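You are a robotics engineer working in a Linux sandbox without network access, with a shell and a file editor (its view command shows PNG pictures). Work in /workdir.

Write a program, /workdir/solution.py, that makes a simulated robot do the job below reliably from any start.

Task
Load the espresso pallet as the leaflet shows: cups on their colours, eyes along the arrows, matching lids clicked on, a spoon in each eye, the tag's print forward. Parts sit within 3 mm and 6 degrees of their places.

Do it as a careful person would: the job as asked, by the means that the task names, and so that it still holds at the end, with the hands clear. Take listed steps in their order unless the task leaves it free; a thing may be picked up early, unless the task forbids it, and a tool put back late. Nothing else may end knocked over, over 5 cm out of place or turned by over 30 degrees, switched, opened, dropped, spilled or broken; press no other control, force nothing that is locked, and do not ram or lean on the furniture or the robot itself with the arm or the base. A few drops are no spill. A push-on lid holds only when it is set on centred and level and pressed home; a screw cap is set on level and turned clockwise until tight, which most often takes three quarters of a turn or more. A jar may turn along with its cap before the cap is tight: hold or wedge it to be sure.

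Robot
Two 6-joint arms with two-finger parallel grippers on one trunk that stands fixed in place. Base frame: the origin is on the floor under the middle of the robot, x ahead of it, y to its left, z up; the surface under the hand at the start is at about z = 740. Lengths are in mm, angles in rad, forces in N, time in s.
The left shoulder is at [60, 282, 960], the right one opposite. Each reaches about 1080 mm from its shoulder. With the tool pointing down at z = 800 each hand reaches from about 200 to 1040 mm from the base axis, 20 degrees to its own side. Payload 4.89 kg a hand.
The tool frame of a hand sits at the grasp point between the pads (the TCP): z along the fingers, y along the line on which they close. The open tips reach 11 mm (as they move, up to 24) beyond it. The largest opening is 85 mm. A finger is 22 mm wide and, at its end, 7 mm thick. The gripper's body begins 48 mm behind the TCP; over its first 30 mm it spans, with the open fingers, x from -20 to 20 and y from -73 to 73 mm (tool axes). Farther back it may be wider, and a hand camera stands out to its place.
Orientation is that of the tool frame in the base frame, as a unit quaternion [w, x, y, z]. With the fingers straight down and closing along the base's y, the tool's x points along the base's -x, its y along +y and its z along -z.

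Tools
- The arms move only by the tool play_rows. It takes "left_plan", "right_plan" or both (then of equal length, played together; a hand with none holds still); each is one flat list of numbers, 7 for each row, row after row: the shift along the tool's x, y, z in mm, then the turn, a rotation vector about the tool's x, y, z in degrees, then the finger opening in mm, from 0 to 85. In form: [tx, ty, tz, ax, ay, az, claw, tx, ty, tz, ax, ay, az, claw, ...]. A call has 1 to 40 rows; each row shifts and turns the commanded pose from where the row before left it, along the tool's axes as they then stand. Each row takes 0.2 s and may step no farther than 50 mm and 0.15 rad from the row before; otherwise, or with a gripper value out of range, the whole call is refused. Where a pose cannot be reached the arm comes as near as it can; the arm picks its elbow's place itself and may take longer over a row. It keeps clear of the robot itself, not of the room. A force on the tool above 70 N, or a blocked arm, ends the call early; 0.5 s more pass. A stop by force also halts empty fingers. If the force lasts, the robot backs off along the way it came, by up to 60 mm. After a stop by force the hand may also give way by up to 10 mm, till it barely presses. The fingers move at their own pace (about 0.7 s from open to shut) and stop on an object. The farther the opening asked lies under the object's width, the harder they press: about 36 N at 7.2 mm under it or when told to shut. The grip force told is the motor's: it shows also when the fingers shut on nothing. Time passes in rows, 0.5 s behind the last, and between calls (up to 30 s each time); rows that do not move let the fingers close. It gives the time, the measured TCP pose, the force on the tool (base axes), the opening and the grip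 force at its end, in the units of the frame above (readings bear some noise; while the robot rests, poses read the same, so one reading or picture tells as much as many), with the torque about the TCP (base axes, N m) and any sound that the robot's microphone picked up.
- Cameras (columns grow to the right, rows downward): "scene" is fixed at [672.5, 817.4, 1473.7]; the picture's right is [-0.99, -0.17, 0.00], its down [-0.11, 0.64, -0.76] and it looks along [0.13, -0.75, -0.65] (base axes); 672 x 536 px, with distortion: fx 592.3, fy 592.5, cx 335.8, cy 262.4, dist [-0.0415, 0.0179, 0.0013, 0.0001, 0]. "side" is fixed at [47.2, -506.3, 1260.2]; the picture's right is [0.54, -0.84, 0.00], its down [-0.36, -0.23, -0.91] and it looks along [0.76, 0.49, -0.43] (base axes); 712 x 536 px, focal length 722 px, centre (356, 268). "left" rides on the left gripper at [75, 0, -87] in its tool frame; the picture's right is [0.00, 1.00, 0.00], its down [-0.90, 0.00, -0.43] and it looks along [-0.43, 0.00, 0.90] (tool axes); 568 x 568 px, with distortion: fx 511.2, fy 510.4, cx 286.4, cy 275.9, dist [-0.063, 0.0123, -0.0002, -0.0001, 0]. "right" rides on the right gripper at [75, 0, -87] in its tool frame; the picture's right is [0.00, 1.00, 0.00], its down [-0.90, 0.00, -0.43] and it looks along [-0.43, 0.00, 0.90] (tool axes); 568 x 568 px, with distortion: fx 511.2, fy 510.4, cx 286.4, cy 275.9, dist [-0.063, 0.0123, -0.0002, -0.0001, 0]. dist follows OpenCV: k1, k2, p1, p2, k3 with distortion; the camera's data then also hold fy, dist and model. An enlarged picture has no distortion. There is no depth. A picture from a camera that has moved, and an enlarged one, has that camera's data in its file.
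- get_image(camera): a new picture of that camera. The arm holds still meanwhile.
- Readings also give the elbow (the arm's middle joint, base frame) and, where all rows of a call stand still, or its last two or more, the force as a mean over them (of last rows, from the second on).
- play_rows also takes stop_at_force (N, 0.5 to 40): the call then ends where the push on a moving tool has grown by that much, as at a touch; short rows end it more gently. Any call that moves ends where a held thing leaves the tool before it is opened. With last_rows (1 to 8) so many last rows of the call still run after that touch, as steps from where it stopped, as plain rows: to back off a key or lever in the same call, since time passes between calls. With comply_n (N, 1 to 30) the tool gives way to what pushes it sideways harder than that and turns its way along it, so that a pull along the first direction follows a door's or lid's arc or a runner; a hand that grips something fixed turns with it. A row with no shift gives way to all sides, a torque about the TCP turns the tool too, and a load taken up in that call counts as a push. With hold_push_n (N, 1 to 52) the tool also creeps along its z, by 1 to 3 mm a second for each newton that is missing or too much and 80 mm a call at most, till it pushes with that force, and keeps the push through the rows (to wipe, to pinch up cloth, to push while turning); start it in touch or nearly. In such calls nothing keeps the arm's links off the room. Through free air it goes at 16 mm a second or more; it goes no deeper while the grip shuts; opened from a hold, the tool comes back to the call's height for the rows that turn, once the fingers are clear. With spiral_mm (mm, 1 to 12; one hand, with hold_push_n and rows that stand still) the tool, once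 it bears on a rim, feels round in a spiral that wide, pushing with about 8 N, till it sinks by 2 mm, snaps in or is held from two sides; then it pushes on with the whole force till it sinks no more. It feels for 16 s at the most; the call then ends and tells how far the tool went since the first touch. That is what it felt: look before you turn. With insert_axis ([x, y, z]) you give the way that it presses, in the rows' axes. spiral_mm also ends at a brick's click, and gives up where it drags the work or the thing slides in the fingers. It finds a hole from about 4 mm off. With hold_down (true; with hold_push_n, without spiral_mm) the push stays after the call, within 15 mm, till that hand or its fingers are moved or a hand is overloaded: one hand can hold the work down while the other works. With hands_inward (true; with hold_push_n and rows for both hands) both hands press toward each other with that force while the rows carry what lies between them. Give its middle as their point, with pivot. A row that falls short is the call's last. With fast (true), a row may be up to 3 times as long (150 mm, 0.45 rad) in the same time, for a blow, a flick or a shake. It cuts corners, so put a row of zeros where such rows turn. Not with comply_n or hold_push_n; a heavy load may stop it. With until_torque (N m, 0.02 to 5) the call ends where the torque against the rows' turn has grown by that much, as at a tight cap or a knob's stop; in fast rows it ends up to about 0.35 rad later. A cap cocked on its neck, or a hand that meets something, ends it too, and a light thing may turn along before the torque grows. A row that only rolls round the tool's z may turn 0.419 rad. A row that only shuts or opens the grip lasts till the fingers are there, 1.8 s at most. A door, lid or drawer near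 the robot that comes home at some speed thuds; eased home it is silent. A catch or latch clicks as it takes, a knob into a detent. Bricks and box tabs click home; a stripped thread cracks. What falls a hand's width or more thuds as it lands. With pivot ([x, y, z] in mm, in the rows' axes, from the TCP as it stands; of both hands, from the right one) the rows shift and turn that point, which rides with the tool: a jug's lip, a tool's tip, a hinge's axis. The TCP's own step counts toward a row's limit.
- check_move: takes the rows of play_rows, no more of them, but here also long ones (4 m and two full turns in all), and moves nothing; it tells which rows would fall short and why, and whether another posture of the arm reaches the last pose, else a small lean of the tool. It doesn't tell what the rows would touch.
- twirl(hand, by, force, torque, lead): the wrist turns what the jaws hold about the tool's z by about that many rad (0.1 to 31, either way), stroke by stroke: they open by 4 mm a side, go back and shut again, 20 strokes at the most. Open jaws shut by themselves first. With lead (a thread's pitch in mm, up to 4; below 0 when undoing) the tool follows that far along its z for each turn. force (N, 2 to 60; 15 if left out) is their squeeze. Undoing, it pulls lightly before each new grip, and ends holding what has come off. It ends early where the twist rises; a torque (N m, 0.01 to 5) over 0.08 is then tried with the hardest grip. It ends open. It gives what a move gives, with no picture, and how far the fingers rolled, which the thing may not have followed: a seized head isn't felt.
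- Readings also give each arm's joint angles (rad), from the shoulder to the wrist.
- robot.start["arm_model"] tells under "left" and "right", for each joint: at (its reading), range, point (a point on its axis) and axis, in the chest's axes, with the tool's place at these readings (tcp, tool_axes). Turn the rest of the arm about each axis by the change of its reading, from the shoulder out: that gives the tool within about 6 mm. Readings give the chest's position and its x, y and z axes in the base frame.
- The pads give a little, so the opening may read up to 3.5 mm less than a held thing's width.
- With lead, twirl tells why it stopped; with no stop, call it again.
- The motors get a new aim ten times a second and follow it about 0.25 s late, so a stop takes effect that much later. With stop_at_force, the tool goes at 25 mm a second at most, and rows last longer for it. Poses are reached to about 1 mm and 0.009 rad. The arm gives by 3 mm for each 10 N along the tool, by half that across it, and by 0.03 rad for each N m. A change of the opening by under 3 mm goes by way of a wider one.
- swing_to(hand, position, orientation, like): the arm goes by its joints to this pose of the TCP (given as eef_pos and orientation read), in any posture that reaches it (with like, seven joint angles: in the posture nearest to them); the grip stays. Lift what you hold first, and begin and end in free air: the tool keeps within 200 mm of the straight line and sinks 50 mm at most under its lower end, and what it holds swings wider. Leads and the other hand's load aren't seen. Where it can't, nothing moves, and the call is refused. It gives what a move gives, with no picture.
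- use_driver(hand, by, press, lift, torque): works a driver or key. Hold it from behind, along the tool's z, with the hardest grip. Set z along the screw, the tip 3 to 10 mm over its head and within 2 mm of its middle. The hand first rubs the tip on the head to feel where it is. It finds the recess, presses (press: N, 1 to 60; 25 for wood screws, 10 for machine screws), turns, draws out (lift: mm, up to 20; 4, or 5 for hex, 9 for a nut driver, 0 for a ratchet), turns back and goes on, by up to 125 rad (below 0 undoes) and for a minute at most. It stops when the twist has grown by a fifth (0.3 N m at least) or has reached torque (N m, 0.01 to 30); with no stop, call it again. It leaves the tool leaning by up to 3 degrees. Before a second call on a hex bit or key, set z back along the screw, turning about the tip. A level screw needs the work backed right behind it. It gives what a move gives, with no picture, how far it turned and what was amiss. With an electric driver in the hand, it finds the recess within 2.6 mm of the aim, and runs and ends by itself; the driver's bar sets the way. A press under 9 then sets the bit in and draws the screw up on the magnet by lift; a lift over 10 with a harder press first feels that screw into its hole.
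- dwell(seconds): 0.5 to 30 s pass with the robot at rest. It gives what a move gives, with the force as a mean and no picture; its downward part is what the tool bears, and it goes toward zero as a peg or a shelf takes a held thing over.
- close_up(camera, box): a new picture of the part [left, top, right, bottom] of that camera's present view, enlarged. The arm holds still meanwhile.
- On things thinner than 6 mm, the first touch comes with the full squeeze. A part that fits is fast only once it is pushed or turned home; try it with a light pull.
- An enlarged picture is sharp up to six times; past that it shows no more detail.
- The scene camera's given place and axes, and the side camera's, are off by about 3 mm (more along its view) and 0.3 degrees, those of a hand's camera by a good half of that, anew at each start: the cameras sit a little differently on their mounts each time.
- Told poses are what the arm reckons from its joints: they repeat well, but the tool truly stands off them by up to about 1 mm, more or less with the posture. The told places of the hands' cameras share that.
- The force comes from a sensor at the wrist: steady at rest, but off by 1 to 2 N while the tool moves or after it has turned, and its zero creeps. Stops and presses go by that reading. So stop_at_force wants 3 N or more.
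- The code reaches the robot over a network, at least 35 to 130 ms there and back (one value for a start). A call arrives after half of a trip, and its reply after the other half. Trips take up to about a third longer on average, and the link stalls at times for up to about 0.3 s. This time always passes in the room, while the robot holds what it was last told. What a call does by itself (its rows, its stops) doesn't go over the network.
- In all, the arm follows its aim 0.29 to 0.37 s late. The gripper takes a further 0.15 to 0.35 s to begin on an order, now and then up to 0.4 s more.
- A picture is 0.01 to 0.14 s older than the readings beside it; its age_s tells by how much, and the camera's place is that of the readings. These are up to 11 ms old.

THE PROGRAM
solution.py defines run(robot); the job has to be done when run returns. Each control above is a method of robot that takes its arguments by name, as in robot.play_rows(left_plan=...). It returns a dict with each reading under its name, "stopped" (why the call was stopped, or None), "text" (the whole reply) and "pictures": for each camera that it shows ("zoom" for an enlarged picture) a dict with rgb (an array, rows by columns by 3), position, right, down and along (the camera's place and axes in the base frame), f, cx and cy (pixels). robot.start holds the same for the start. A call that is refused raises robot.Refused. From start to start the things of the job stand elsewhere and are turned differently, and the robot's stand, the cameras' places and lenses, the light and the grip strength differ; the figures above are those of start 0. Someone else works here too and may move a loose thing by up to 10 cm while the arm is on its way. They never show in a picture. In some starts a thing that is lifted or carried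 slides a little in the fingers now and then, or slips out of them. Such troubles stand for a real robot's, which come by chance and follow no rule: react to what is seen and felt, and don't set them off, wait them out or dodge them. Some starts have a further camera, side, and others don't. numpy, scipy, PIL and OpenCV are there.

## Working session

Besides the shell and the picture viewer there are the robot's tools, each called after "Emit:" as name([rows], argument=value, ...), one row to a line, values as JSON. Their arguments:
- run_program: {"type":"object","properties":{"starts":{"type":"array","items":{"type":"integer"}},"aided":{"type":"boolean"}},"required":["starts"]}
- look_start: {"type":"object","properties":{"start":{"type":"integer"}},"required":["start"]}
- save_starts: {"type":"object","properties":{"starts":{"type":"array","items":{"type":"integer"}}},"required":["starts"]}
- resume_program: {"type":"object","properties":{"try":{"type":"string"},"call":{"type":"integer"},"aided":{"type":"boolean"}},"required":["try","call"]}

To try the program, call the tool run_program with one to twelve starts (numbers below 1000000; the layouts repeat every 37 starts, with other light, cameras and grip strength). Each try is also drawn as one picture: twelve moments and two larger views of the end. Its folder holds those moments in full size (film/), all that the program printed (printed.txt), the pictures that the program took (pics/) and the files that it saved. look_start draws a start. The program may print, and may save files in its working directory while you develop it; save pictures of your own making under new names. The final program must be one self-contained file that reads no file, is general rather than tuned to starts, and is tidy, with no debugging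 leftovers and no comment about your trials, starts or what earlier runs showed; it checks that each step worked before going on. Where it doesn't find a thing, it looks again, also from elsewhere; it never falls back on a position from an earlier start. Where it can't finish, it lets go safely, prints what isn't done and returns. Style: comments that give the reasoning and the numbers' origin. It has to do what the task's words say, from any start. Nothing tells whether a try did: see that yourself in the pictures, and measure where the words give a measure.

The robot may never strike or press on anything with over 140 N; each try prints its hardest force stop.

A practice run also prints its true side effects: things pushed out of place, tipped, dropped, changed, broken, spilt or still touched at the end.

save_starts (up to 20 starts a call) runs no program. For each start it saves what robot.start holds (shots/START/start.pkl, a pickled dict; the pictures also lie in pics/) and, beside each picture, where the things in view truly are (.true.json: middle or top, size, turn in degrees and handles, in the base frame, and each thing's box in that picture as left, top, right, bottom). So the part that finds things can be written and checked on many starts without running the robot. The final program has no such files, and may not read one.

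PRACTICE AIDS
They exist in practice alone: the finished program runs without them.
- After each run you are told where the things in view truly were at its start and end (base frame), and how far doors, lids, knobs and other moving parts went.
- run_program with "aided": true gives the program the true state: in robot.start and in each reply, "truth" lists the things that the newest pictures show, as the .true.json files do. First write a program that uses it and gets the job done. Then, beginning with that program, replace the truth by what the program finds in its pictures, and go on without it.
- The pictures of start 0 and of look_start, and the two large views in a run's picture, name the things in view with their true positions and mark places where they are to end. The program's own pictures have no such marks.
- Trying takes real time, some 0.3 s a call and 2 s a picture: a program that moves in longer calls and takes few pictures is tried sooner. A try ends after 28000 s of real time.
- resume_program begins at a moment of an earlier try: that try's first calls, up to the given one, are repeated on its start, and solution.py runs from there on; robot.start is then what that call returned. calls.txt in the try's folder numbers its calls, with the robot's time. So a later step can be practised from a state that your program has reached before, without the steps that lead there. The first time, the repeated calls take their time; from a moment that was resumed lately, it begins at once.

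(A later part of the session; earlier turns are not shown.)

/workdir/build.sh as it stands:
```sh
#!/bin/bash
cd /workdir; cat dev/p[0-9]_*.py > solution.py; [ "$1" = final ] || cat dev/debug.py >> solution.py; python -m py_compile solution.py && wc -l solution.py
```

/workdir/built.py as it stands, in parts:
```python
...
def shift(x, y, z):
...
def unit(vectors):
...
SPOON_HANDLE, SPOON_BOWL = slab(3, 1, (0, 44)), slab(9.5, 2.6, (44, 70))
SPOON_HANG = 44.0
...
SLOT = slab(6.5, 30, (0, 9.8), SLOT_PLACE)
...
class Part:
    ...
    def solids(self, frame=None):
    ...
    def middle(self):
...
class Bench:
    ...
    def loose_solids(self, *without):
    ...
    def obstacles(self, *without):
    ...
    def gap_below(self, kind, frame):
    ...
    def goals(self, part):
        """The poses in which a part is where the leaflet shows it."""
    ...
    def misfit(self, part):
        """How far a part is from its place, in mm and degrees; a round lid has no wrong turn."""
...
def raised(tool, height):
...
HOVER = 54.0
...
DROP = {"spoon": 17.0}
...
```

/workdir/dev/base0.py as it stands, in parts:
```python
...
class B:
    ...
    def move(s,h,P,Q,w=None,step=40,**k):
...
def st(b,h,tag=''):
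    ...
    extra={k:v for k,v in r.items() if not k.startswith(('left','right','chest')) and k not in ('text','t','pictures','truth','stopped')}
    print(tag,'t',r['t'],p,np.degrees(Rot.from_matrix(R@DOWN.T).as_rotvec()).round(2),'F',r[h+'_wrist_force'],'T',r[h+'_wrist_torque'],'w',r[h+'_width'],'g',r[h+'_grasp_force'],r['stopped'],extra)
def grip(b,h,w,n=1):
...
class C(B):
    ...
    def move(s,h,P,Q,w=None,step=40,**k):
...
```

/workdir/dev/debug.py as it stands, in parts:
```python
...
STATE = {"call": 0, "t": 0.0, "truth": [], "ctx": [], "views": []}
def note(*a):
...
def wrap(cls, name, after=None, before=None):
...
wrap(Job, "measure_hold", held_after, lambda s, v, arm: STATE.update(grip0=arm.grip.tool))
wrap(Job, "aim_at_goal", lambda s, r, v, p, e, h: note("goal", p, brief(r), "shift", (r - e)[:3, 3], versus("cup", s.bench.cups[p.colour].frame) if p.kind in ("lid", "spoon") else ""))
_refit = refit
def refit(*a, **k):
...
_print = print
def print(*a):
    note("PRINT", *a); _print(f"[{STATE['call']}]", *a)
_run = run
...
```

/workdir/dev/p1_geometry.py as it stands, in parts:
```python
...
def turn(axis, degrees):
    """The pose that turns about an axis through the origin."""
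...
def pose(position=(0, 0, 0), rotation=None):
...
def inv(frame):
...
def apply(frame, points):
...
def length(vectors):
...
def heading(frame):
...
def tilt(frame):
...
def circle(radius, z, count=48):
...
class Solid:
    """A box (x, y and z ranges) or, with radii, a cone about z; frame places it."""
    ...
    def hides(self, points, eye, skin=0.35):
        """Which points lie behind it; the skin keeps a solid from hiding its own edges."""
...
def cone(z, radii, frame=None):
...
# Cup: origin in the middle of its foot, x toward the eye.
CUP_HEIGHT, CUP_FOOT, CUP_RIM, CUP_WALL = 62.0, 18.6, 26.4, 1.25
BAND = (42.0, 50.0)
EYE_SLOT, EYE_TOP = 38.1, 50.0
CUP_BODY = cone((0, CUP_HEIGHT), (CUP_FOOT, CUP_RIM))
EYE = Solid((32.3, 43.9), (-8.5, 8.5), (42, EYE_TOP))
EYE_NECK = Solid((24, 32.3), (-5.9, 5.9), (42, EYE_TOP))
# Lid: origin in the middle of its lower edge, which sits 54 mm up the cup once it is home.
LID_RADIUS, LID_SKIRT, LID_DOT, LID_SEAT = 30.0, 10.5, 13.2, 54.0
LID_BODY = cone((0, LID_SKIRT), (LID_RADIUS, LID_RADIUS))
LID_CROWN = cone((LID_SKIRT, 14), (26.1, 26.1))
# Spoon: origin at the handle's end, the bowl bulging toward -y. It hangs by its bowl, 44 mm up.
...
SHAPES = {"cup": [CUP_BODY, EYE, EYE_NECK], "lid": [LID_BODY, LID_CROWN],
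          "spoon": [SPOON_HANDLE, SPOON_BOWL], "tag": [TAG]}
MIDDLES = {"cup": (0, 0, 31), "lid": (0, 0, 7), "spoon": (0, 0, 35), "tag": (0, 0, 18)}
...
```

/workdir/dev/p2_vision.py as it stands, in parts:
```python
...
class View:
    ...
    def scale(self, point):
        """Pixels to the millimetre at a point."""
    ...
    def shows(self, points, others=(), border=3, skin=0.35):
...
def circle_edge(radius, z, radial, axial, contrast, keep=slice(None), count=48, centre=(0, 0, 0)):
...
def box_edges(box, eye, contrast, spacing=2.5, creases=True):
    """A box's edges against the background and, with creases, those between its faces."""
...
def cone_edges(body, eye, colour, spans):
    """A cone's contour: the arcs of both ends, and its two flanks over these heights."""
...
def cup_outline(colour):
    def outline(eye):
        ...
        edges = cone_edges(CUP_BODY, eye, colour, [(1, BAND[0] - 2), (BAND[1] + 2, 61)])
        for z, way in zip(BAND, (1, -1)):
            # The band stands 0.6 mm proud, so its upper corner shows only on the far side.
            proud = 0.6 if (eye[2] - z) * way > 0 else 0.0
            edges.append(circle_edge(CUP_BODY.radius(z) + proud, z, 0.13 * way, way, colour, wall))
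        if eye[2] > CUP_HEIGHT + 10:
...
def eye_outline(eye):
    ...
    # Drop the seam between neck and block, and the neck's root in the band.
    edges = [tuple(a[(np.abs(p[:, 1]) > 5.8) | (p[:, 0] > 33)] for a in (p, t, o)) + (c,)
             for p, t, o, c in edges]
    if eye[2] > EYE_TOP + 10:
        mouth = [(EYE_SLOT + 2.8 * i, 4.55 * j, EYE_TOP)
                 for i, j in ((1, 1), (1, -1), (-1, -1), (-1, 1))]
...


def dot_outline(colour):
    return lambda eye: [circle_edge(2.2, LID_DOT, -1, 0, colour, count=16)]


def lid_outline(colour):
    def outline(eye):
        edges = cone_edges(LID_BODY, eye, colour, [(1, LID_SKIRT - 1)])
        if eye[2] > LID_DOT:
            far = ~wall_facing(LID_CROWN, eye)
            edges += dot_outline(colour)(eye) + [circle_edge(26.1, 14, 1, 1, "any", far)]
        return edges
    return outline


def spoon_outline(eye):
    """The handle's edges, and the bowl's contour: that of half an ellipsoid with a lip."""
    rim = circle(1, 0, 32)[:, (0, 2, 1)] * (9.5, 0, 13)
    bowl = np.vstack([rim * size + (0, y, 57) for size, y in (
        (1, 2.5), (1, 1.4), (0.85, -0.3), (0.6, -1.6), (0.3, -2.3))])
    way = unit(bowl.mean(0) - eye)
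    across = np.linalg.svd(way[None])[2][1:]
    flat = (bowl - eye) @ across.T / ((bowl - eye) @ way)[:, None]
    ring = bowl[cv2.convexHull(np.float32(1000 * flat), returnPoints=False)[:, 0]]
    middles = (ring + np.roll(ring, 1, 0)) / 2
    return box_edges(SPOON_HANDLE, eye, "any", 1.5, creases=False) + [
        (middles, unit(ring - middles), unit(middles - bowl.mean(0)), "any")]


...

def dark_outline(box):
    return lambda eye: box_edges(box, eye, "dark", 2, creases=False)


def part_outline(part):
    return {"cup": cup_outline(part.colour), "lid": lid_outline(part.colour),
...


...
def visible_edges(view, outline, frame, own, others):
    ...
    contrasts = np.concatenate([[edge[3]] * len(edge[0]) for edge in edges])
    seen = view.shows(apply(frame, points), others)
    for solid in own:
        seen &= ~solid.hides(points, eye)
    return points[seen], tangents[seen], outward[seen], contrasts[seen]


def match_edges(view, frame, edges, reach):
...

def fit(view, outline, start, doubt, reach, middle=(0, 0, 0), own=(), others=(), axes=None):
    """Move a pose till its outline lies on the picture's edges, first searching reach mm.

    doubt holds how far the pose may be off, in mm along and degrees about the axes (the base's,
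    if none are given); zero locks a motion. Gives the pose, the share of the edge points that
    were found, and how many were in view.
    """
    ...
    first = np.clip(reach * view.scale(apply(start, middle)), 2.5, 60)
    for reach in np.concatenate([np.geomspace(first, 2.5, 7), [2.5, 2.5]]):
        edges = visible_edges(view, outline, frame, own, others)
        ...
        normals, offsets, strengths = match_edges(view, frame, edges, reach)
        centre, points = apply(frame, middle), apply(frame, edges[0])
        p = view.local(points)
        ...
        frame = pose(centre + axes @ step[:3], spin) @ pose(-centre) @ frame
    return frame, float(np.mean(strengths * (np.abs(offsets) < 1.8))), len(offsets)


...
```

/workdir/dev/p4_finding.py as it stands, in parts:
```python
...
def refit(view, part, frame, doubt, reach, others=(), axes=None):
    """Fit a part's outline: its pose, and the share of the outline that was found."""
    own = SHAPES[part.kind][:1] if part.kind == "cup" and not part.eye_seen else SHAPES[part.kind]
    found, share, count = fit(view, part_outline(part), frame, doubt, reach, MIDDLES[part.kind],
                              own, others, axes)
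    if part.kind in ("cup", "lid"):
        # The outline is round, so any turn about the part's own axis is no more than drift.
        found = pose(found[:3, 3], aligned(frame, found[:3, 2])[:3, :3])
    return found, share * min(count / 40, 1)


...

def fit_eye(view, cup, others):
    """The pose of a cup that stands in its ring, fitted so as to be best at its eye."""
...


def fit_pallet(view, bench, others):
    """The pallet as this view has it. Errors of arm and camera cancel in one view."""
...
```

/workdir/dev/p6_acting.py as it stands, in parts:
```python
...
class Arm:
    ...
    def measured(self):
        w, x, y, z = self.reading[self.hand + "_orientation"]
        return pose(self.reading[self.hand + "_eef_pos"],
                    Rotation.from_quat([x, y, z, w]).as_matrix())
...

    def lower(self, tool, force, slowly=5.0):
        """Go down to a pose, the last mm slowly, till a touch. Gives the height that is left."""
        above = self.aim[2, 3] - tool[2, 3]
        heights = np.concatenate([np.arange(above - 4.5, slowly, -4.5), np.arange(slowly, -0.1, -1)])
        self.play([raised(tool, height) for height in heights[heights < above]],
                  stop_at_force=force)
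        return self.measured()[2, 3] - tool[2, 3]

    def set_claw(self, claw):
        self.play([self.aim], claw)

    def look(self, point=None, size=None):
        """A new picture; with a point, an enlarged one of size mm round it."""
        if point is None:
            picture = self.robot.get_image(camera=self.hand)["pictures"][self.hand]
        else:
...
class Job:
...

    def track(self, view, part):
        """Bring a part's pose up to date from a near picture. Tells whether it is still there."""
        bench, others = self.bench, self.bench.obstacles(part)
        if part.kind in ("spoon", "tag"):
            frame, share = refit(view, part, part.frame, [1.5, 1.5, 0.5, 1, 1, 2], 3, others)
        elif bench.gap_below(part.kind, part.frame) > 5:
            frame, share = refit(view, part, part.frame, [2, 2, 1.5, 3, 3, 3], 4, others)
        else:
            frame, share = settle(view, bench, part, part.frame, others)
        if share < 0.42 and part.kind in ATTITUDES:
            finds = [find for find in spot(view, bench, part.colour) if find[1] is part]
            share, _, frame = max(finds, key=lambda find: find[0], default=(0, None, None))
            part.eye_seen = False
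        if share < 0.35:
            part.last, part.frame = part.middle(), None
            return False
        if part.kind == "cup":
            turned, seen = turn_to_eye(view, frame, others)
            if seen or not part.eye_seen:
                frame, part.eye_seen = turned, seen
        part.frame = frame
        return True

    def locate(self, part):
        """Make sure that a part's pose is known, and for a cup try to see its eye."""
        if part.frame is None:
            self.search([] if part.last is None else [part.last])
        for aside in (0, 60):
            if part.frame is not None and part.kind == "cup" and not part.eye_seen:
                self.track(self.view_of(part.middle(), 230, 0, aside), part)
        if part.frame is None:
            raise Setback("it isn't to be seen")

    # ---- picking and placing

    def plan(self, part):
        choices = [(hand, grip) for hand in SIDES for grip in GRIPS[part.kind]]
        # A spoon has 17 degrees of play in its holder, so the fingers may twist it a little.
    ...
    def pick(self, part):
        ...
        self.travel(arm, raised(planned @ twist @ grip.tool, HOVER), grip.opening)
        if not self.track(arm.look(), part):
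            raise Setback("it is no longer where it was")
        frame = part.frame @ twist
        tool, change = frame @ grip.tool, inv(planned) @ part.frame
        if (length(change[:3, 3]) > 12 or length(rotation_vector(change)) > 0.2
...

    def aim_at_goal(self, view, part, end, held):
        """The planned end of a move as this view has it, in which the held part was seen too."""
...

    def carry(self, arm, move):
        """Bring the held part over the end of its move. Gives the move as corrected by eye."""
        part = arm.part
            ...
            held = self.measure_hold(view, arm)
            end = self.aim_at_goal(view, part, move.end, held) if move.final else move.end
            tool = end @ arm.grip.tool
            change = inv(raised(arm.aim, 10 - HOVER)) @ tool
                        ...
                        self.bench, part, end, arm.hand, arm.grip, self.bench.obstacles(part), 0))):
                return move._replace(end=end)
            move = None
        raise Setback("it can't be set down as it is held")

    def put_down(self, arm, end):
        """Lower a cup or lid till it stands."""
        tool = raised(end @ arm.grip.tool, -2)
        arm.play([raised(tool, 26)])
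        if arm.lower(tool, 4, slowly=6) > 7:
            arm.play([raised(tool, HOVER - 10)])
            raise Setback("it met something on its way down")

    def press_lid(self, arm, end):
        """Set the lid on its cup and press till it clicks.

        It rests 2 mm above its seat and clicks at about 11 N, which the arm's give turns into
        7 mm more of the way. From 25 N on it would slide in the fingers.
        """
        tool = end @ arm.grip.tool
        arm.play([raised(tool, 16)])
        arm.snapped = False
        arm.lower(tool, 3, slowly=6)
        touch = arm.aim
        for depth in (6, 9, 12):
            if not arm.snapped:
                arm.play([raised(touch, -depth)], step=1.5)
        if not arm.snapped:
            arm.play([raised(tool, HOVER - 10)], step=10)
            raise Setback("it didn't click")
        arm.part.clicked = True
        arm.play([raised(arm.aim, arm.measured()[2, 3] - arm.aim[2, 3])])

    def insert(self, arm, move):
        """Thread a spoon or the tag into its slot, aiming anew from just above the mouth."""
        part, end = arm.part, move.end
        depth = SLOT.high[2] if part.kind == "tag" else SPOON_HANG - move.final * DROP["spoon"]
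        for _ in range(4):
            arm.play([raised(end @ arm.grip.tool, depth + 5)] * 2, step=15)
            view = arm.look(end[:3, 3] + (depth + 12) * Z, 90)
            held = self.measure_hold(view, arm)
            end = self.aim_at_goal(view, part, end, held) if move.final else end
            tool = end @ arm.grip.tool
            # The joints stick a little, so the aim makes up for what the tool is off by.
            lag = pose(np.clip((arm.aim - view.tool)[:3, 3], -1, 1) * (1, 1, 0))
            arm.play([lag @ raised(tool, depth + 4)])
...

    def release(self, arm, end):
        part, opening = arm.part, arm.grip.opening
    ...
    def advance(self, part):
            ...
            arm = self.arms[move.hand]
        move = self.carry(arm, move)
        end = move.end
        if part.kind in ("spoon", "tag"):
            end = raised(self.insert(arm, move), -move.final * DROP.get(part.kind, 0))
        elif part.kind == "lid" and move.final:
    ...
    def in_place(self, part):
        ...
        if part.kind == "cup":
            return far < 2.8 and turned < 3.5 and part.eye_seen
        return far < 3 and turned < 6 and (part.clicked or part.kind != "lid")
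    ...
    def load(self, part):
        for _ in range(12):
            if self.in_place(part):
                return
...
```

View /workdir/v/a.png

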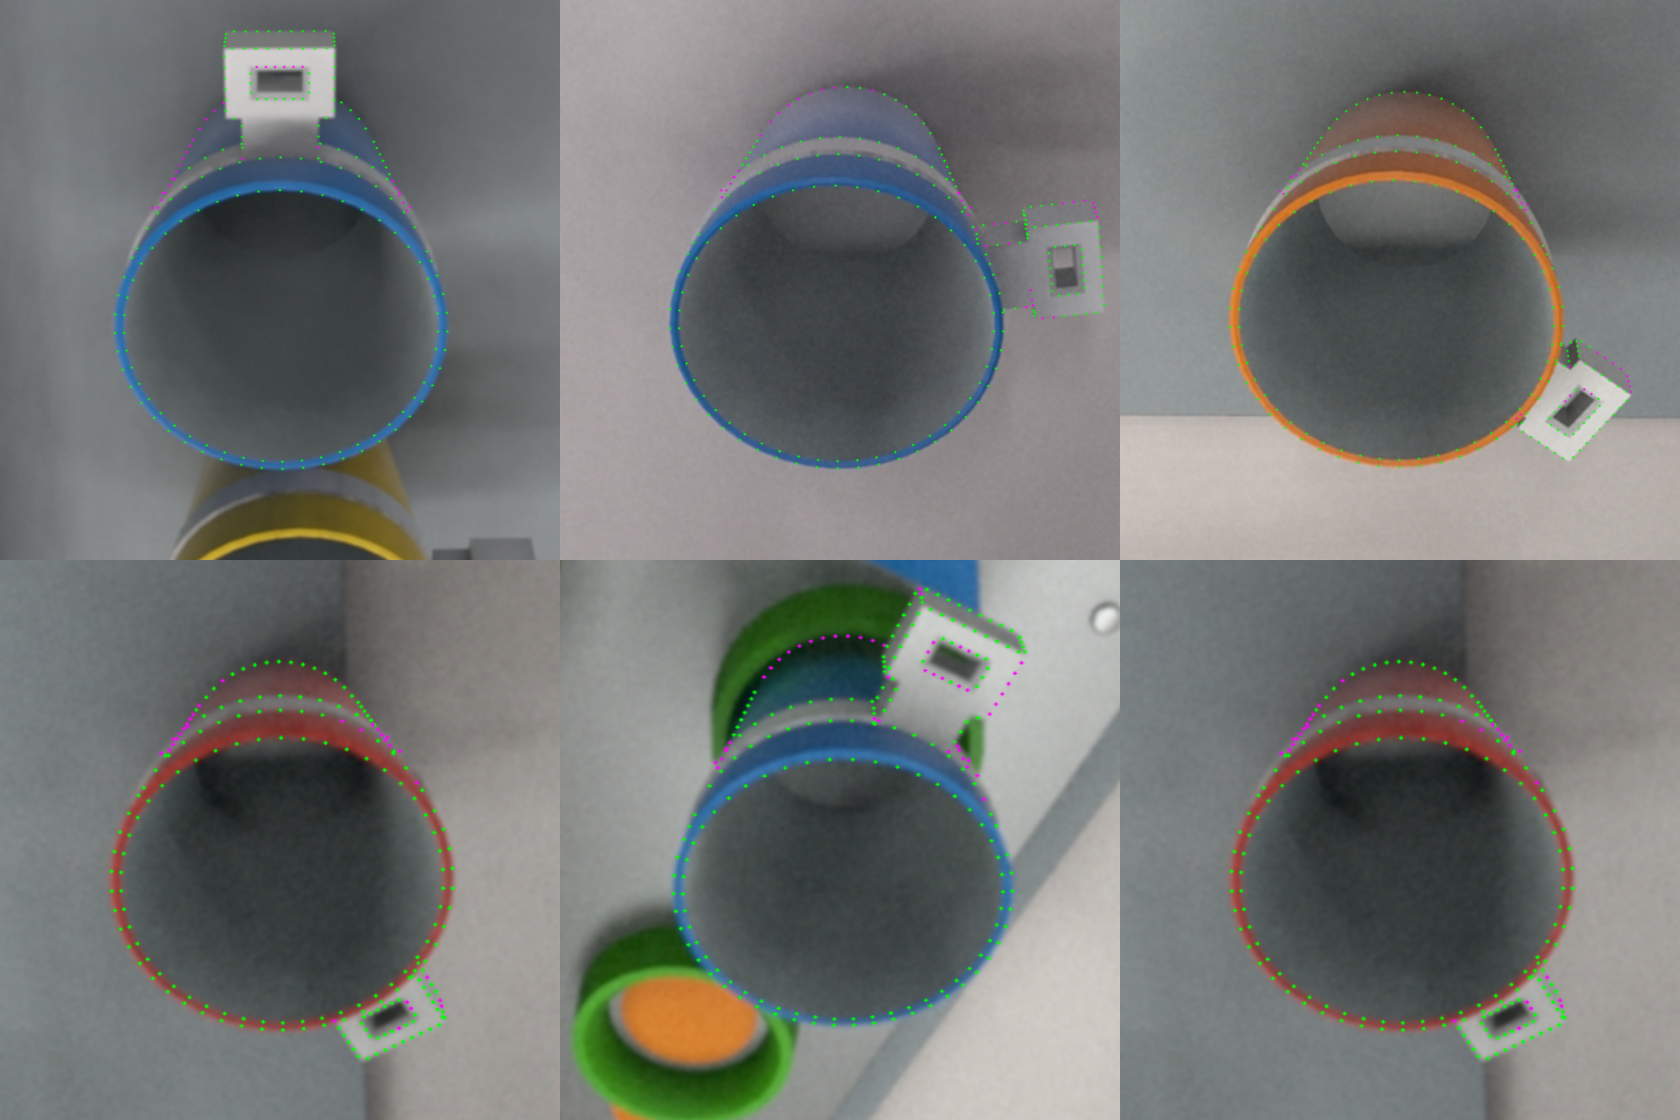

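```bash
cd /workdir && awk -F'[][ ]+' '($2>=26 && $2<=37) || ($2>=57 && $2<=66) || ($2>=131 && $2<=135)|| ($2>=147 && $2<=151) || ($2>=218 && $2<=229)' runs/008_start22/log.txt | grep "  play" | cut -c1-135 | sed 's/stopped in row.*/STOP/'
```

```text
[ 26  61.0]    play l 1 claw 72.0  -> [774.8 207.8 856.2] w 72.4 F [-0.5  0.6  0.4]  
[ 27  63.9]    play l 11 claw 72.0 {'stop_at_force': 6} -> [774.4 207.9 815.8] w 72.4 F [ 0.  -0.2 -0.5]  
[ 28  65.9]    play l 1 claw 0.0  -> [774.4 207.9 816.2] w 52.5 F [-0.2  0.  -0.5]  
[ 29  67.2]    play l 3 claw 0.0  -> [774.2 207.9 870.2] w 52.5 F [-0.2  0.2 -1.3]  
[ 30  70.6]    play l 13 claw 0.0  -> [866.8  61.5 879.9] w 51.4 F [ 1.3 -0.2 -0.9]  
[ 32  71.8]    play l 1 claw 0.0  -> [868.3  61.6 858.9] w 51.4 F [ 0.8 -0.5 -1.2]  
[ 33  74.7]    play l 11 claw 0.0 {'stop_at_force': 4} -> [868.7  61.7 836.8] w 51.4 F [0.2 0.1 0.3] STOP
[ 34  76.0]    play l 1 claw 72.0  -> [868.7  61.7 836.8] w 72.8 F [-0.1  0.3 -0.4]  
[ 35  77.6]    play l 4 claw 72.0  -> [868.8  61.9 890.4] w 72.8 F [-0.5  0.2 -0.7]  
[ 36  79.5]    play l 1 claw 70.0  -> [868.9  61.9 890.4] w 70.7 F [-0.3 -0.3 -0.7]  
[ 57 112.3]    play l 11 claw 72.0 {'stop_at_force': 6} -> [864.4 286.  816.1] w 72.4 F [ 0.3  0.3 -0.1]  
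[ 58 114.4]    play l 1 claw 0.0  -> [864.4 286.1 816.4] w 52.5 F [0.4 0.4 2.3]  
[ 59 115.7]    play l 3 claw 0.0  -> [863.7 286.2 869.7] w 52.5 F [ 0.1  0.4 -0.5]  
[ 60 118.9]    play l 12 claw 0.0  -> [867.  -27.2 880.4] w 52.5 F [ 0.6  0.  -0.4]  
[ 62 120.2]    play l 1 claw 0.0  -> [867.9 -27.4 859.2] w 52.5 F [ 0.3  0.3 -0.2]  
[ 63 123.1]    play l 11 claw 0.0 {'stop_at_force': 4} -> [868.5 -27.5 836.7] w 52.5 F [0.3 0.  0.9] STOP
[ 64 124.6]    play l 1 claw 72.0  -> [868.5 -27.5 836.8] w 72.1 F [0.5 0.5 0.3]  
[ 65 126.1]    play l 4 claw 72.0  -> [868.6 -27.4 890.6] w 72.1 F [ 0.2  0.4 -0.5]  
[ 66 127.6]    play l 1 claw 70.0  -> [868.5 -27.5 890.8] w 70.3 F [ 0.   0.4 -0.3]  
[131 234.3]    play l 1 claw 0.0  -> [777.5  59.  856. ] w 52.5 F [-0.9  0.2  0.5]  
[132 237.1]    play l 11 claw 0.0 {'stop_at_force': 4} -> [778.   58.4 834.3] w 52.5 F [ 1.7 -0.8 -0.5] STOP
[133 238.4]    play l 1 claw 72.0  -> [776.9  58.5 834.4] w 72.1 F [-0.2  0.5 -0.5]  
[134 239.9]    play l 4 claw 72.0  -> [776.9  58.6 888.1] w 72.1 F [-0.3  0.2 -0.6]  
[135 241.5]    play l 1 claw 70.0  -> [776.9  59.1 888. ] w 70.0 F [ 0.   0.2 -0.5]  
[147 263.5]    play l 1 claw 0.0  -> [776.4 -29.8 857.5] w 52.5 F [-0.1  0.   0.1]  
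[148 266.0]    play l 11 claw 0.0 {'stop_at_force': 4} -> [777.1 -28.8 835.2] w 52.5 F [ 2.4  0.5 -1.3] STOP
[149 267.3]    play l 1 claw 72.0  -> [776.3 -29.8 835.3] w 72.1 F [ 0.4  0.1 -0.7]  
[150 268.8]    play l 4 claw 72.0  -> [776.7 -30.  889. ] w 72.1 F [ 0.5  0.  -0.5]  
[151 270.4]    play l 1 claw 70.0  -> [776.5 -30.1 889.2] w 70.3 F [ 0.3  0.  -0.7]  
[218 377.1]    play l 1 claw 20.0  -> [ 714.1 -116.1  865.7] w 19.9 F [ 1.7 -1.1 -1.3]  
[219 380.1]    play l 11 claw 20.0 {'stop_at_force': 6} -> [ 714.2 -115.7  826.2] w 19.9 F [-0.1 -0.2 -0.2]  
[220 381.6]    play l 1 claw 0.0  -> [ 714.2 -115.7  826.3] w 4.9 F [ 0.4  0.  -0.3]  
[221 382.9]    play l 3 claw 0.0  -> [ 714.2 -115.4  880.1] w 4.9 F [ 0.4 -0.1 -0.6]  
[222 389.5]    play l 29 claw 0.0  -> [869.2  97.6 908.9] w 4.9 F [-2.1  0.8  0.2]  
[224 390.7]    play l 2 claw 0.0  -> [864.5  96.2 896.1] w 4.9 F [-2.   0.6  0.6]  
[226 391.8]    play l 1 claw 0.0  -> [865.6  97.1 895.3] w 4.9 F [-1.5  0.4  0.5]  
[227 394.0]    play l 9 claw 0.0 {'stop_at_force': 3.5} -> [865.7  96.7 890.9] w 4.9 F [-0.2 -0.2  1.3] STOP
[228 395.1]    play l 2 claw 0.0  -> [864.7  96.  896.9] w 4.9 F [-0.4  0.2 -0.1]  
```

```bash
cd /workdir && export OMP_NUM_THREADS=1 OPENBLAS_NUM_THREADS=1 && python - <<'EOF'
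s=open('dev/p1_geometry.py').read()
s=s.replace("""CUP_HEIGHT, CUP_FOOT, CUP_RIM, CUP_WALL = 62.0, 18.6, 26.4, 1.25""","""CUP_HEIGHT, CUP_FOOT, CUP_RIM, CUP_WALL = 62.0, 18.85, 26.8, 1.5""")
s=s.replace("EYE_SLOT, EYE_TOP = 38.1, 50.0","EYE_SLOT, EYE_TOP = 38.2, 50.0")
s=s.replace("EYE = Solid((32.3, 43.9), (-8.5, 8.5), (42, EYE_TOP))","EYE = Solid((32.3, 44), (-8.6, 8.6), (42, EYE_TOP))")
s=s.replace("(-5.9, 5.9), (42, EYE_TOP))","(-6.1, 6.1), (42, EYE_TOP))")
s=s.replace("LID_RADIUS, LID_SKIRT, LID_DOT, LID_SEAT = 30.0, 10.5, 13.2, 54.0","LID_RADIUS, LID_SKIRT, LID_DOT, LID_SEAT = 29.9, 10.5, 13.8, 54.0")
s=s.replace("LID_CROWN = cone((LID_SKIRT, 14), (26.1, 26.1))","LID_CROWN = cone((LID_SKIRT, 14), (26.4, 25.4))")
open('dev/p1_geometry.py','w').write(s)
s=open('dev/p2_vision.py').read()
s=s.replace("""        for z, way in zip(BAND, (1, -1)):
            # The band stands 0.6 mm proud, so its upper corner shows only on the far side.
            proud = 0.6 if (eye[2] - z) * way > 0 else 0.0
""","""        for z, way in zip(BAND, (1, -1)):
            # The band stands 0.9 mm proud, so that corner shows which is the farther from the eye.
            proud = 0.9 if (eye[2] - z) * way > 0 else 0.1
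""")
s=s.replace("(np.abs(p[:, 1]) > 5.8)","(np.abs(p[:, 1]) > 6)")
s=s.replace("""(EYE_SLOT + 2.8 * i, 4.55 * j, EYE_TOP)""","""(EYE_SLOT + 2.7 * i, 4.6 * j, EYE_TOP)""")
old=s[s.index("def dot_outline"):s.index("def spoon_outline")]
new='''def lid_outline(colour):
    def outline(eye):
        edges = cone_edges(LID_BODY, eye, colour, [(1, LID_SKIRT - 1)])
        if eye[2] > LID_DOT:
            edges.append(circle_edge(2.2, LID_DOT, -1, 0, colour, count=16))
        return edges
    return outline


def lid_creases(eye):
    """The steps in a lid's top. Walls are darker than flats, since the light comes from above."""
    slope = (circle(1, 0) @ eye - 25) / max(eye[2], 1) * (eye[2] > LID_DOT)
    return [circle_edge(radius, z, 1, 0, contrast, side * slope > 0.15)
            for side, radius, z, contrast in (
                (1, LID_RADIUS, LID_SKIRT, "bright"), (1, 26.1, 11.9, "dark"),
                (1, 25.35, 14.6, "bright"), (-1, 23.55, 14.55, "dark"), (-1, 22.85, 13.4, "bright"))]


'''
s=s.replace(old,new)
s=s[:s.index("def dark_outline")]+s[s.index("def part_outline"):]
s=s.replace("""    seen = view.shows(apply(frame, points), others)
    for solid in own:
        seen &= ~solid.hides(points, eye)""","""    seen = view.shows(apply(frame, points), others)
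    for solid in own:
        seen &= ~solid.hides(points, eye)""")
s=s.replace("""def fit(view, outline, start, doubt, reach, middle=(0, 0, 0), own=(), others=(), axes=None):""","""def fit(view, outline, start, doubt, reach, middle=(0, 0, 0), own=(), others=(), axes=None,
        detail=None):""")
s=s.replace("""    if none are given); zero locks a motion. Gives the pose, the share of the edge points that
    were found, and how many were in view.""","""    if none are given); zero locks a motion. detail is a further outline whose edges lie too close
    together for any but the last rounds. Gives the pose, the share of the outline's points that
    were found, and how many were in view.""")
old=s[s.index("    for reach in np.concatenate([np.geomspace"):s.index("        centre, points = apply(frame, middle)")]
new='''    for round_, reach in enumerate([*np.geomspace(first, 2.5, 7), 2.5, 2.5]):
        edges = visible_edges(view, outline, frame, own, others)
        count = len(edges[0])
        if count < 4:
            return start, 0.0, 0
        if detail and round_ > 5:
            more = visible_edges(view, detail, frame, (), others)
            edges = [np.concatenate(pair) for pair in zip(edges, more)]
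        normals, offsets, strengths = match_edges(view, frame, edges, reach)
'''
s=s.replace(old,new)
s=s.replace("    return frame, float(np.mean(strengths * (np.abs(offsets) < 1.8))), len(offsets)","    return frame, float(np.mean((strengths * (np.abs(offsets) < 1.8))[:count])), count")
open('dev/p2_vision.py','w').write(s)
s=open('dev/p4_finding.py').read()
old=s[s.index("    own = SHAPES[part.kind][:1] if"):s.index("    if part.kind in (\"cup\", \"lid\"):\n        # The outline is round")]
new='''    own = SHAPES[part.kind]
    if part.kind == "lid" or (part.kind == "cup" and not part.eye_seen):
        own = own[:1]
    # The lid's creases are about 1 mm apart and blur into one below 2 pixels to the millimetre.
    detail = lid_creases if part.kind == "lid" and view.scale(frame[:3, 3]) > 2 else None
    found, share, count = fit(view, part_outline(part), frame, doubt, reach, MIDDLES[part.kind],
                              own, others, axes, detail)
'''
s=s.replace(old,new)
s=s.replace("return found, share * min(count / 40, 1)","return found, share * min(count / (15 if part.kind == \"spoon\" else 40), 1)")
open('dev/p4_finding.py','w').write(s)
EOF
cat > t_h.py <<'EOF'
from t_v import *
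import re
TN = {"cup": "espresso cup", "lid": "espresso lid", "spoon": "tasting spoon", "tag": "batch tag"}
def versus(kind,f,truth):
    c = apply(f, (9, 0, 31) if kind == "cup" else MIDDLES[kind])
    ts = [t for t in truth if t["name"] == TN[kind]]
    t = min(ts, key=lambda t: length(np.array(t["centre"]) - c))
    return f"err {c - t['centre']} T {tilt(f):.1f}/{t['tilt']}"
if __name__=='__main__':
  V=views('008_start22')
  for c in list(V)[:47]:
    view,v=getview(V,c)
    if v['held']:
        b=benchof(v); p=[p for p in b.parts if str(p)==v['held'][0]][0]; held=view.tool@inv(v['held'][1][0])
        doubt = {"cup": [3, 0.6, 2, 2, 5, 2], "lid": [3, 0.4, 2, 1, 4, 1],"spoon": [1, 0.3, 0.7, 1, 2, 0]}[p.kind]
        f,sh=refit(view,p,held,doubt,3.5,axes=view.tool)
        print(c,v['hand'][0],p,round(sh,2),versus(p.kind,f,v['truth']),'moved',apply(inv(view.tool)@f,MIDDLES[p.kind])-apply(inv(view.tool)@held,MIDDLES[p.kind]))
  view,v=getview(V,217); b=benchof(v); p=b.spoons[0]
  f,sh=refit(view,p,p.frame,[1.5,1.5,.5,1,1,2],3,b.obstacles(p)); print(sh)
  ims=[crop(view,draw(view,spoon_outline,f,SHAPES['spoon'],b.obstacles(p),z=3),f[:3,3]+50*Z,40,3)]
  view,v=getview(V,225); b=benchof(v); p=b.lids['blue']; cup=b.cups['blue']
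  f,sh=refit(view,p,p.frame,[2,2,.7,.5,.5,0],3,hiders(view,v,'blue lid','blue cup')); print(f[:3,3],sh)
  g=pose(f[:3,3]-54*Z)@turn(Z,90)
  for yaw in range(-10,11,2): print(yaw,np.round(support(view,eye_outline,g@turn(Z,yaw),SHAPES['cup'],hiders(view,v,'blue cup'),4),2).tolist(),end=' ')
  g,seen=turn_to_eye(view,g,hiders(view,v,'blue cup')); print(heading(g),seen)
  ims.append(crop(view,draw(view,eye_outline,g,SHAPES['cup'],hiders(view,v,'blue cup'),z=3),apply(g,(38,0,50)),20,3))
  sheet(ims,2,600)
EOF
python t_h.py
```

```text
31 l blue cup 0.83 err [-0.3  0.4 -0.1] T 0.4/1 moved [-0.5  0.3  0.1]
45 l blue cup 0.86 err [-0.7  0.   0.1] T 0.6/1 moved [-0.1  0.3 -0.1]
61 l orange cup 0.84 err [-0.6 -0.2 -0.2] T 0.2/0 moved [-0.8  0.3  0.3]
76 r blue lid 0.85 err [0.5 0.3 0.3] T 0.5/0 moved [ 1.5  0.  -1.2]
94 r orange lid 0.97 err [0.8 1.1 0.2] T 0.4/0 moved [ 0.1  0.1 -1.2]
102 r orange lid 0.98 err [0.5 0.9 1.1] T 1.9/2 moved [-0.2 -0.1 -2.1]
110 r orange lid 0.98 err [0.7 0.8 1.1] T 1.3/1 moved [ 0.5 -0.1 -1.1]
130 l red cup 0.71 err [-1.3  0.9 -0.2] T 1.1/1 moved [-0.8  0.1 -0.9]
146 l yellow cup 0.83 err [-1.3  0.2  0.2] T 1.3/1 moved [-0.   0.9 -1. ]
160 l red lid 0.98 err [-0.8  0.6 -0.7] T 3.8/4 moved [-2.5  0.1  1. ]
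179 r yellow lid 0.99 err [0.4 0.1 0.1] T 2.5/3 moved [ 0.6  0.2 -2.1]
187 r yellow lid 0.97 err [0.4 0.  0.2] T 1.0/1 moved [ 0.5 -0.1 -3.8]
195 r yellow lid 0.99 err [0.3 0.2 0.7] T 0.7/1 moved [ 0.1 -0.2 -0.3]
203 r yellow lid 0.98 err [-0.1  0.7  0.7] T 5.0/5 moved [ 0.4 -0.2 -3.5]
223 l blue spoon 1.0 err [ 0.  -0.4 -0.3] T 0.4/0 moved [-0.3 -0.   0. ]
0.9785168766975403
[870.1  58.3 820.9] 0.9797022938728333
-10 [0.19, 58.0] -8 [0.26, 60.0] -6 [0.38, 60.0] -4 [0.37, 61.0] -2 [0.51, 61.0] 0 [0.85, 63.0] 2 [0.49, 64.0] 4 [0.32, 63.0] 6 [0.32, 72.0] 8 [0.23, 71.0] 10 [0.22, 71.0] 89.69709663697083 True
```

View /workdir/v/a.png

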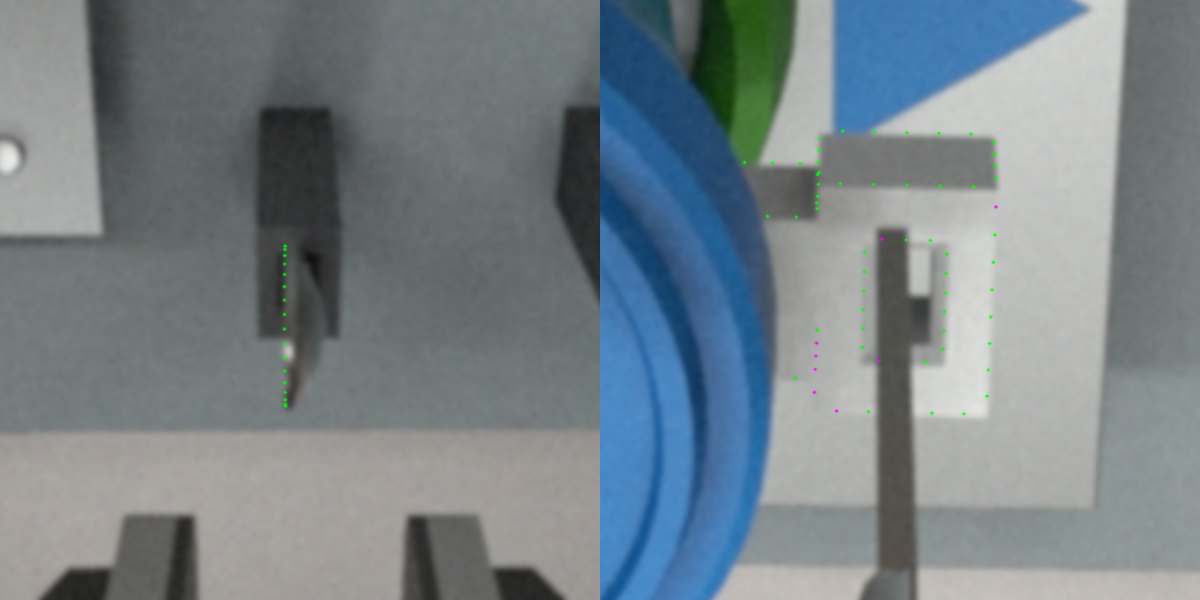

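```bash
cd /workdir && export OMP_NUM_THREADS=1 OPENBLAS_NUM_THREADS=1 && python - <<'EOF'
def sub(path, pairs):
    s=open(path).read()
    for a,b in pairs:
        if isinstance(a,tuple):
            i=s.index(a[0]); j=s.index(a[1],i) if a[1] else len(s); s=s[:i]+b+s[j:]
        else:
            assert a in s,a; s=s.replace(a,b)
    open(path,'w').write(s)
open('t_sub.py','w').write('''def sub(path, pairs):
    s=open(path).read()
    for a,b in pairs:
        if isinstance(a,tuple):
            i=s.index(a[0]); j=s.index(a[1],i) if a[1] else len(s); s=s[:i]+b+s[j:]
        else:
            assert a in s,a; s=s.replace(a,b)
    open(path,'w').write(s)
''')
sub('dev/p2_vision.py',[("""    return box_edges(SPOON_HANDLE, eye, "any", 1.5, creases=False) + [
        (middles, unit(ring - middles), unit(middles - bowl.mean(0)), "any")]""","""    # Seen from above, the bowl hides the handle's last third.
    handle = [tuple(a[p[:, 2] < 30] for a in (p, t, o)) + (c,)
              for p, t, o, c in box_edges(SPOON_HANDLE, eye, "any", 1.5, creases=False)]
    return handle + [(middles, unit(ring - middles), unit(middles - bowl.mean(0)), "any")]""")])
sub('dev/p4_finding.py',[(("    own = SHAPES[part.kind]\n","    # The lid's creases"),"""    own = SHAPES[part.kind][:None if part.eye_seen else 1]
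"""),
("""min(count / (15 if part.kind == "spoon" else 40), 1)""","""min(count / (25 if part.kind == "spoon" else 40), 1)"""),
(("def fit_eye","def fit_pallet"),'''def fit_lidded(view, cup, lid, others):
    """The pose of a cup in its ring with its lid on, and whether its eye was seen.

    The lid hides most of the cup, so the lid gives the place and the eye the turn.
    """
    frame, share = refit(view, lid, cup.frame @ shift(0, 0, LID_SEAT), [2, 2, 1, 0, 0, 0], 4, others)
    if share < 0.4:
        return cup.frame, False
    return turn_to_eye(view, frame @ shift(0, 0, -LID_SEAT), others + lid.solids(frame),
                       np.arange(-15, 15.1, 1.5))


'''),
])
sub('dev/p6_acting.py',[
(("    def lower(self","    def set_claw"),'''    def lower(self, tool, force, slowly=5.0):
        """Go on down to a pose, the last mm slowly, till a touch. Gives the height that is left."""
        # Friction keeps the joints up to 1 mm behind, alike all the way down: aim past that.
        lag = pose(np.clip((self.aim - self.measured())[:3, 3], -1.2, 1.2) * (1, 1, 0))
        above = self.aim[2, 3] - tool[2, 3]
        heights = np.concatenate([np.arange(above - 4.5, slowly, -4.5), np.arange(slowly, -0.1, -1)])
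        self.play([lag @ raised(tool, height) for height in heights[heights < above]],
                  stop_at_force=force)
        return self.measured()[2, 3] - tool[2, 3]

    def wrench(self):
        return np.array([self.reading[self.hand + name]
                         for name in ("_wrist_force", "_wrist_torque")], float)

'''),
(("    def track(self","    def locate"),'''    def track(self, view, part):
        """Bring a part's pose up to date from a near picture. Tells whether it is still there."""
        bench, others = self.bench, self.bench.obstacles(part)
        if part.kind in ("spoon", "tag"):
            frame, share = refit(view, part, part.frame, [1.5, 1.5, 0.5, 1, 1, 2], 3, others)
        elif bench.gap_below(part.kind, part.frame) > 5:
            frame, share = refit(view, part, part.frame, [2, 2, 1.5, 3, 3, 3], 4, others)
        else:
            frame, share = settle(view, bench, part, part.frame, others)
        if share < 0.42 and part.kind in ATTITUDES:
            finds = [find for find in spot(view, bench, part.colour) if find[1] is part]
            share, _, frame = max(finds, key=lambda find: find[0], default=(0, None, None))
            part.eye_seen = False
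        if share < 0.35:
            part.last, part.frame = part.middle(), None
            return False
        if part.kind == "cup":
            turned, seen = turn_to_eye(view, frame, others)
            if seen or not part.eye_seen:
                frame, part.eye_seen = turned, seen
        part.frame = frame
        return True

    def inspect(self, view, part):
        """Look at a part that was just put down, and measure it against what it sits in."""
        bench = self.bench
        if not self.track(view, part):
            raise Setback("it isn't where it was put")
        if part.kind in ("cup", "tag"):
            seat, seen = bench.pallet, fit_pallet(view, bench, bench.loose_solids())
        else:
            cup, lid = bench.cups[part.colour], bench.lids[part.colour]
            seat = cup.frame
            seen, _ = fit_lidded(view, cup, lid, bench.obstacles(cup, lid))
        part.frame = seat @ inv(seen) @ part.frame

'''),
(("    def aim_at_goal","    def carry"),'''    def aim_at_goal(self, view, part, held):
        """The shift that takes a part's place to where this view, which shows the part, has it."""
        bench = self.bench
        if part.kind in ("cup", "tag"):
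            return fit_pallet(view, bench, bench.loose_solids() + held) @ inv(bench.pallet)
        cup, lid = bench.cups[part.colour], bench.lids[part.colour]
        others = bench.obstacles(cup, lid) + held
        if part.kind == "spoon":
            frame, seen = fit_lidded(view, cup, lid, others)
            found, share, _ = fit(view, eye_outline, frame, [0.4, 0.4, 0, 0, 0, 1], 0.8,
                                  own=SHAPES["cup"], others=others + lid.solids())
            return (found if seen else frame) @ inv(cup.frame)
        frame, share = refit(view, cup, cup.frame, [1.5, 1.5, 0, 0, 0, 0], 3, others)
        return frame @ inv(cup.frame) if share > 0.4 else np.eye(4)

'''),
("""            end = self.aim_at_goal(view, part, move.end, held) if move.final else move.end
""","""            end = self.aim_at_goal(view, part, held) @ move.end if move.final else move.end
"""),
("""                return move._replace(end=end)
""","""                return move, end
"""),
("Gives the move as corrected by eye.","Gives the move, and its end as seen."),
(("    def put_down","    def release"),'''    def put_down(self, arm, end):
        """Lower a cup or lid till it all but stands; pressed down, it would twist as it is let go."""
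        tool = raised(end @ arm.grip.tool, 0.5)
        arm.play([raised(tool, 24)])
        left = arm.lower(tool, 4, slowly=4)
        if left > 5:
            arm.play([raised(tool, HOVER - 10)])
            raise Setback("it met something on its way down")
        if arm.reading["stopped"]:
            arm.play([raised(arm.aim, 1.2)])

    def press_lid(self, arm, end):
        """Set the lid on its cup and press till it clicks.

        It rests 2 mm above its seat and clicks at about 11 N; from 25 N on it would slide in the
        fingers. If it is 1 mm or more off the middle, its skirt lands on the rim, 8 mm up.
        """
        tool = end @ arm.grip.tool
        arm.play([raised(tool, 18)])
        arm.snapped = False
        arm.lower(raised(tool, 2), 3, slowly=8)
        zero = arm.wrench()
        for _ in range(16):
            arm.play([raised(arm.aim, -3.5)], step=1.8)
            force, torque = arm.wrench() - zero
            above = arm.measured()[2, 3] - tool[2, 3]
            if arm.snapped:
                arm.part.clicked = True
                arm.play([raised(arm.aim, arm.measured()[2, 3] - arm.aim[2, 3])])
                return
            if force[2] > 21 or above < -5:
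                break
            if force[2] > 3 and above > 5:
                # The torque tells on which side it has landed; that is the way to the middle.
                contact = arm.measured()[:3, 3] + 1000 * np.cross(force, torque) / (force @ force)
                way = unit((contact - end[:3, 3])[:2])
                lifted = raised(arm.aim, above + 3 + tool[2, 3] - arm.aim[2, 3])
                arm.play([lifted, shift(*way, 0) @ lifted])
        arm.play([raised(tool, HOVER - 10)], step=10)
        raise Setback("it didn't click")

    def insert(self, arm, move, end):
        """Thread a spoon or the tag into its slot, aiming anew from just above the mouth."""
        part = arm.part
        depth = SLOT.high[2] if part.kind == "tag" else SPOON_HANG - move.final * DROP["spoon"]
        for _ in range(4):
            arm.play([raised(end @ arm.grip.tool, depth + rise) for rise in (12, 6)], step=15)
            view = arm.look(end[:3, 3] + (depth + 12) * Z, 100)
            held = self.measure_hold(view, arm)
            end = self.aim_at_goal(view, part, held) @ move.end if move.final else end
            tool = end @ arm.grip.tool
            if arm.lower(raised(tool, depth - 5), 3, slowly=9) < 1.5:
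                if arm.lower(tool, 5, slowly=1) < depth / 3:
                    return end
        raise Setback("it doesn't go into its slot")

'''),
("""        move = self.carry(arm, move)
        end = move.end
""","""        move, end = self.carry(arm, move)
"""),
("self.insert(arm, move), -move","self.insert(arm, move, end), -move"),
("""        if not self.track(arm.look(), part):
            raise Setback("it isn't where it was put")

    def in_place""","""        self.inspect(arm.look(), part)

    def in_place"""),
("far < 2.8 and turned < 3.5","far < 2.2 and turned < 3"),
("for _ in range(12):\n            if self.in_place","for _ in range(7):\n            if self.in_place"),
])
sub('dev/debug.py',[("""np.array(rep[h + "_eef_pos"]), "w\"""","""np.array(rep[h + "_eef_pos"]), "Tq", np.array(rep[h + "_wrist_torque"]) * 100, "w\""""),
(("wrap(Job, \"aim_at_goal\"","_refit = refit"),"""wrap(Job, "aim_at_goal", lambda s, r, v, p, h: note("goal", p, "shift", apply(r, s.bench.goals(p)[0][:3, 3]) - s.bench.goals(p)[0][:3, 3], "turn %.1f" % heading(r), versus("cup", r @ s.bench.cups[p.colour].frame) if p.kind in ("lid", "spoon") else ""))
wrap(Job, "inspect", lambda s, r, v, p: note("INSPECT", p, np.array(s.bench.misfit(p)), "ok" if s.in_place(p) else "NOT OK"))
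wrap(Arm, "lower", lambda s, r, t, *a, **k: note("   lowered: off", (s.measured() - t)[:3, 3], "lag before", STATE["lag"]), lambda s, *a, **k: STATE.update(lag=(s.measured() - s.aim)[:3, 3]))
"""),
("""_print(f"[{STATE['call']}]", *a)""","""_print(f"[{STATE['call']}]", *[str(x)[:90] for x in a])"""),
])
EOF
./build.sh
```

```text
1736 solution.py
```

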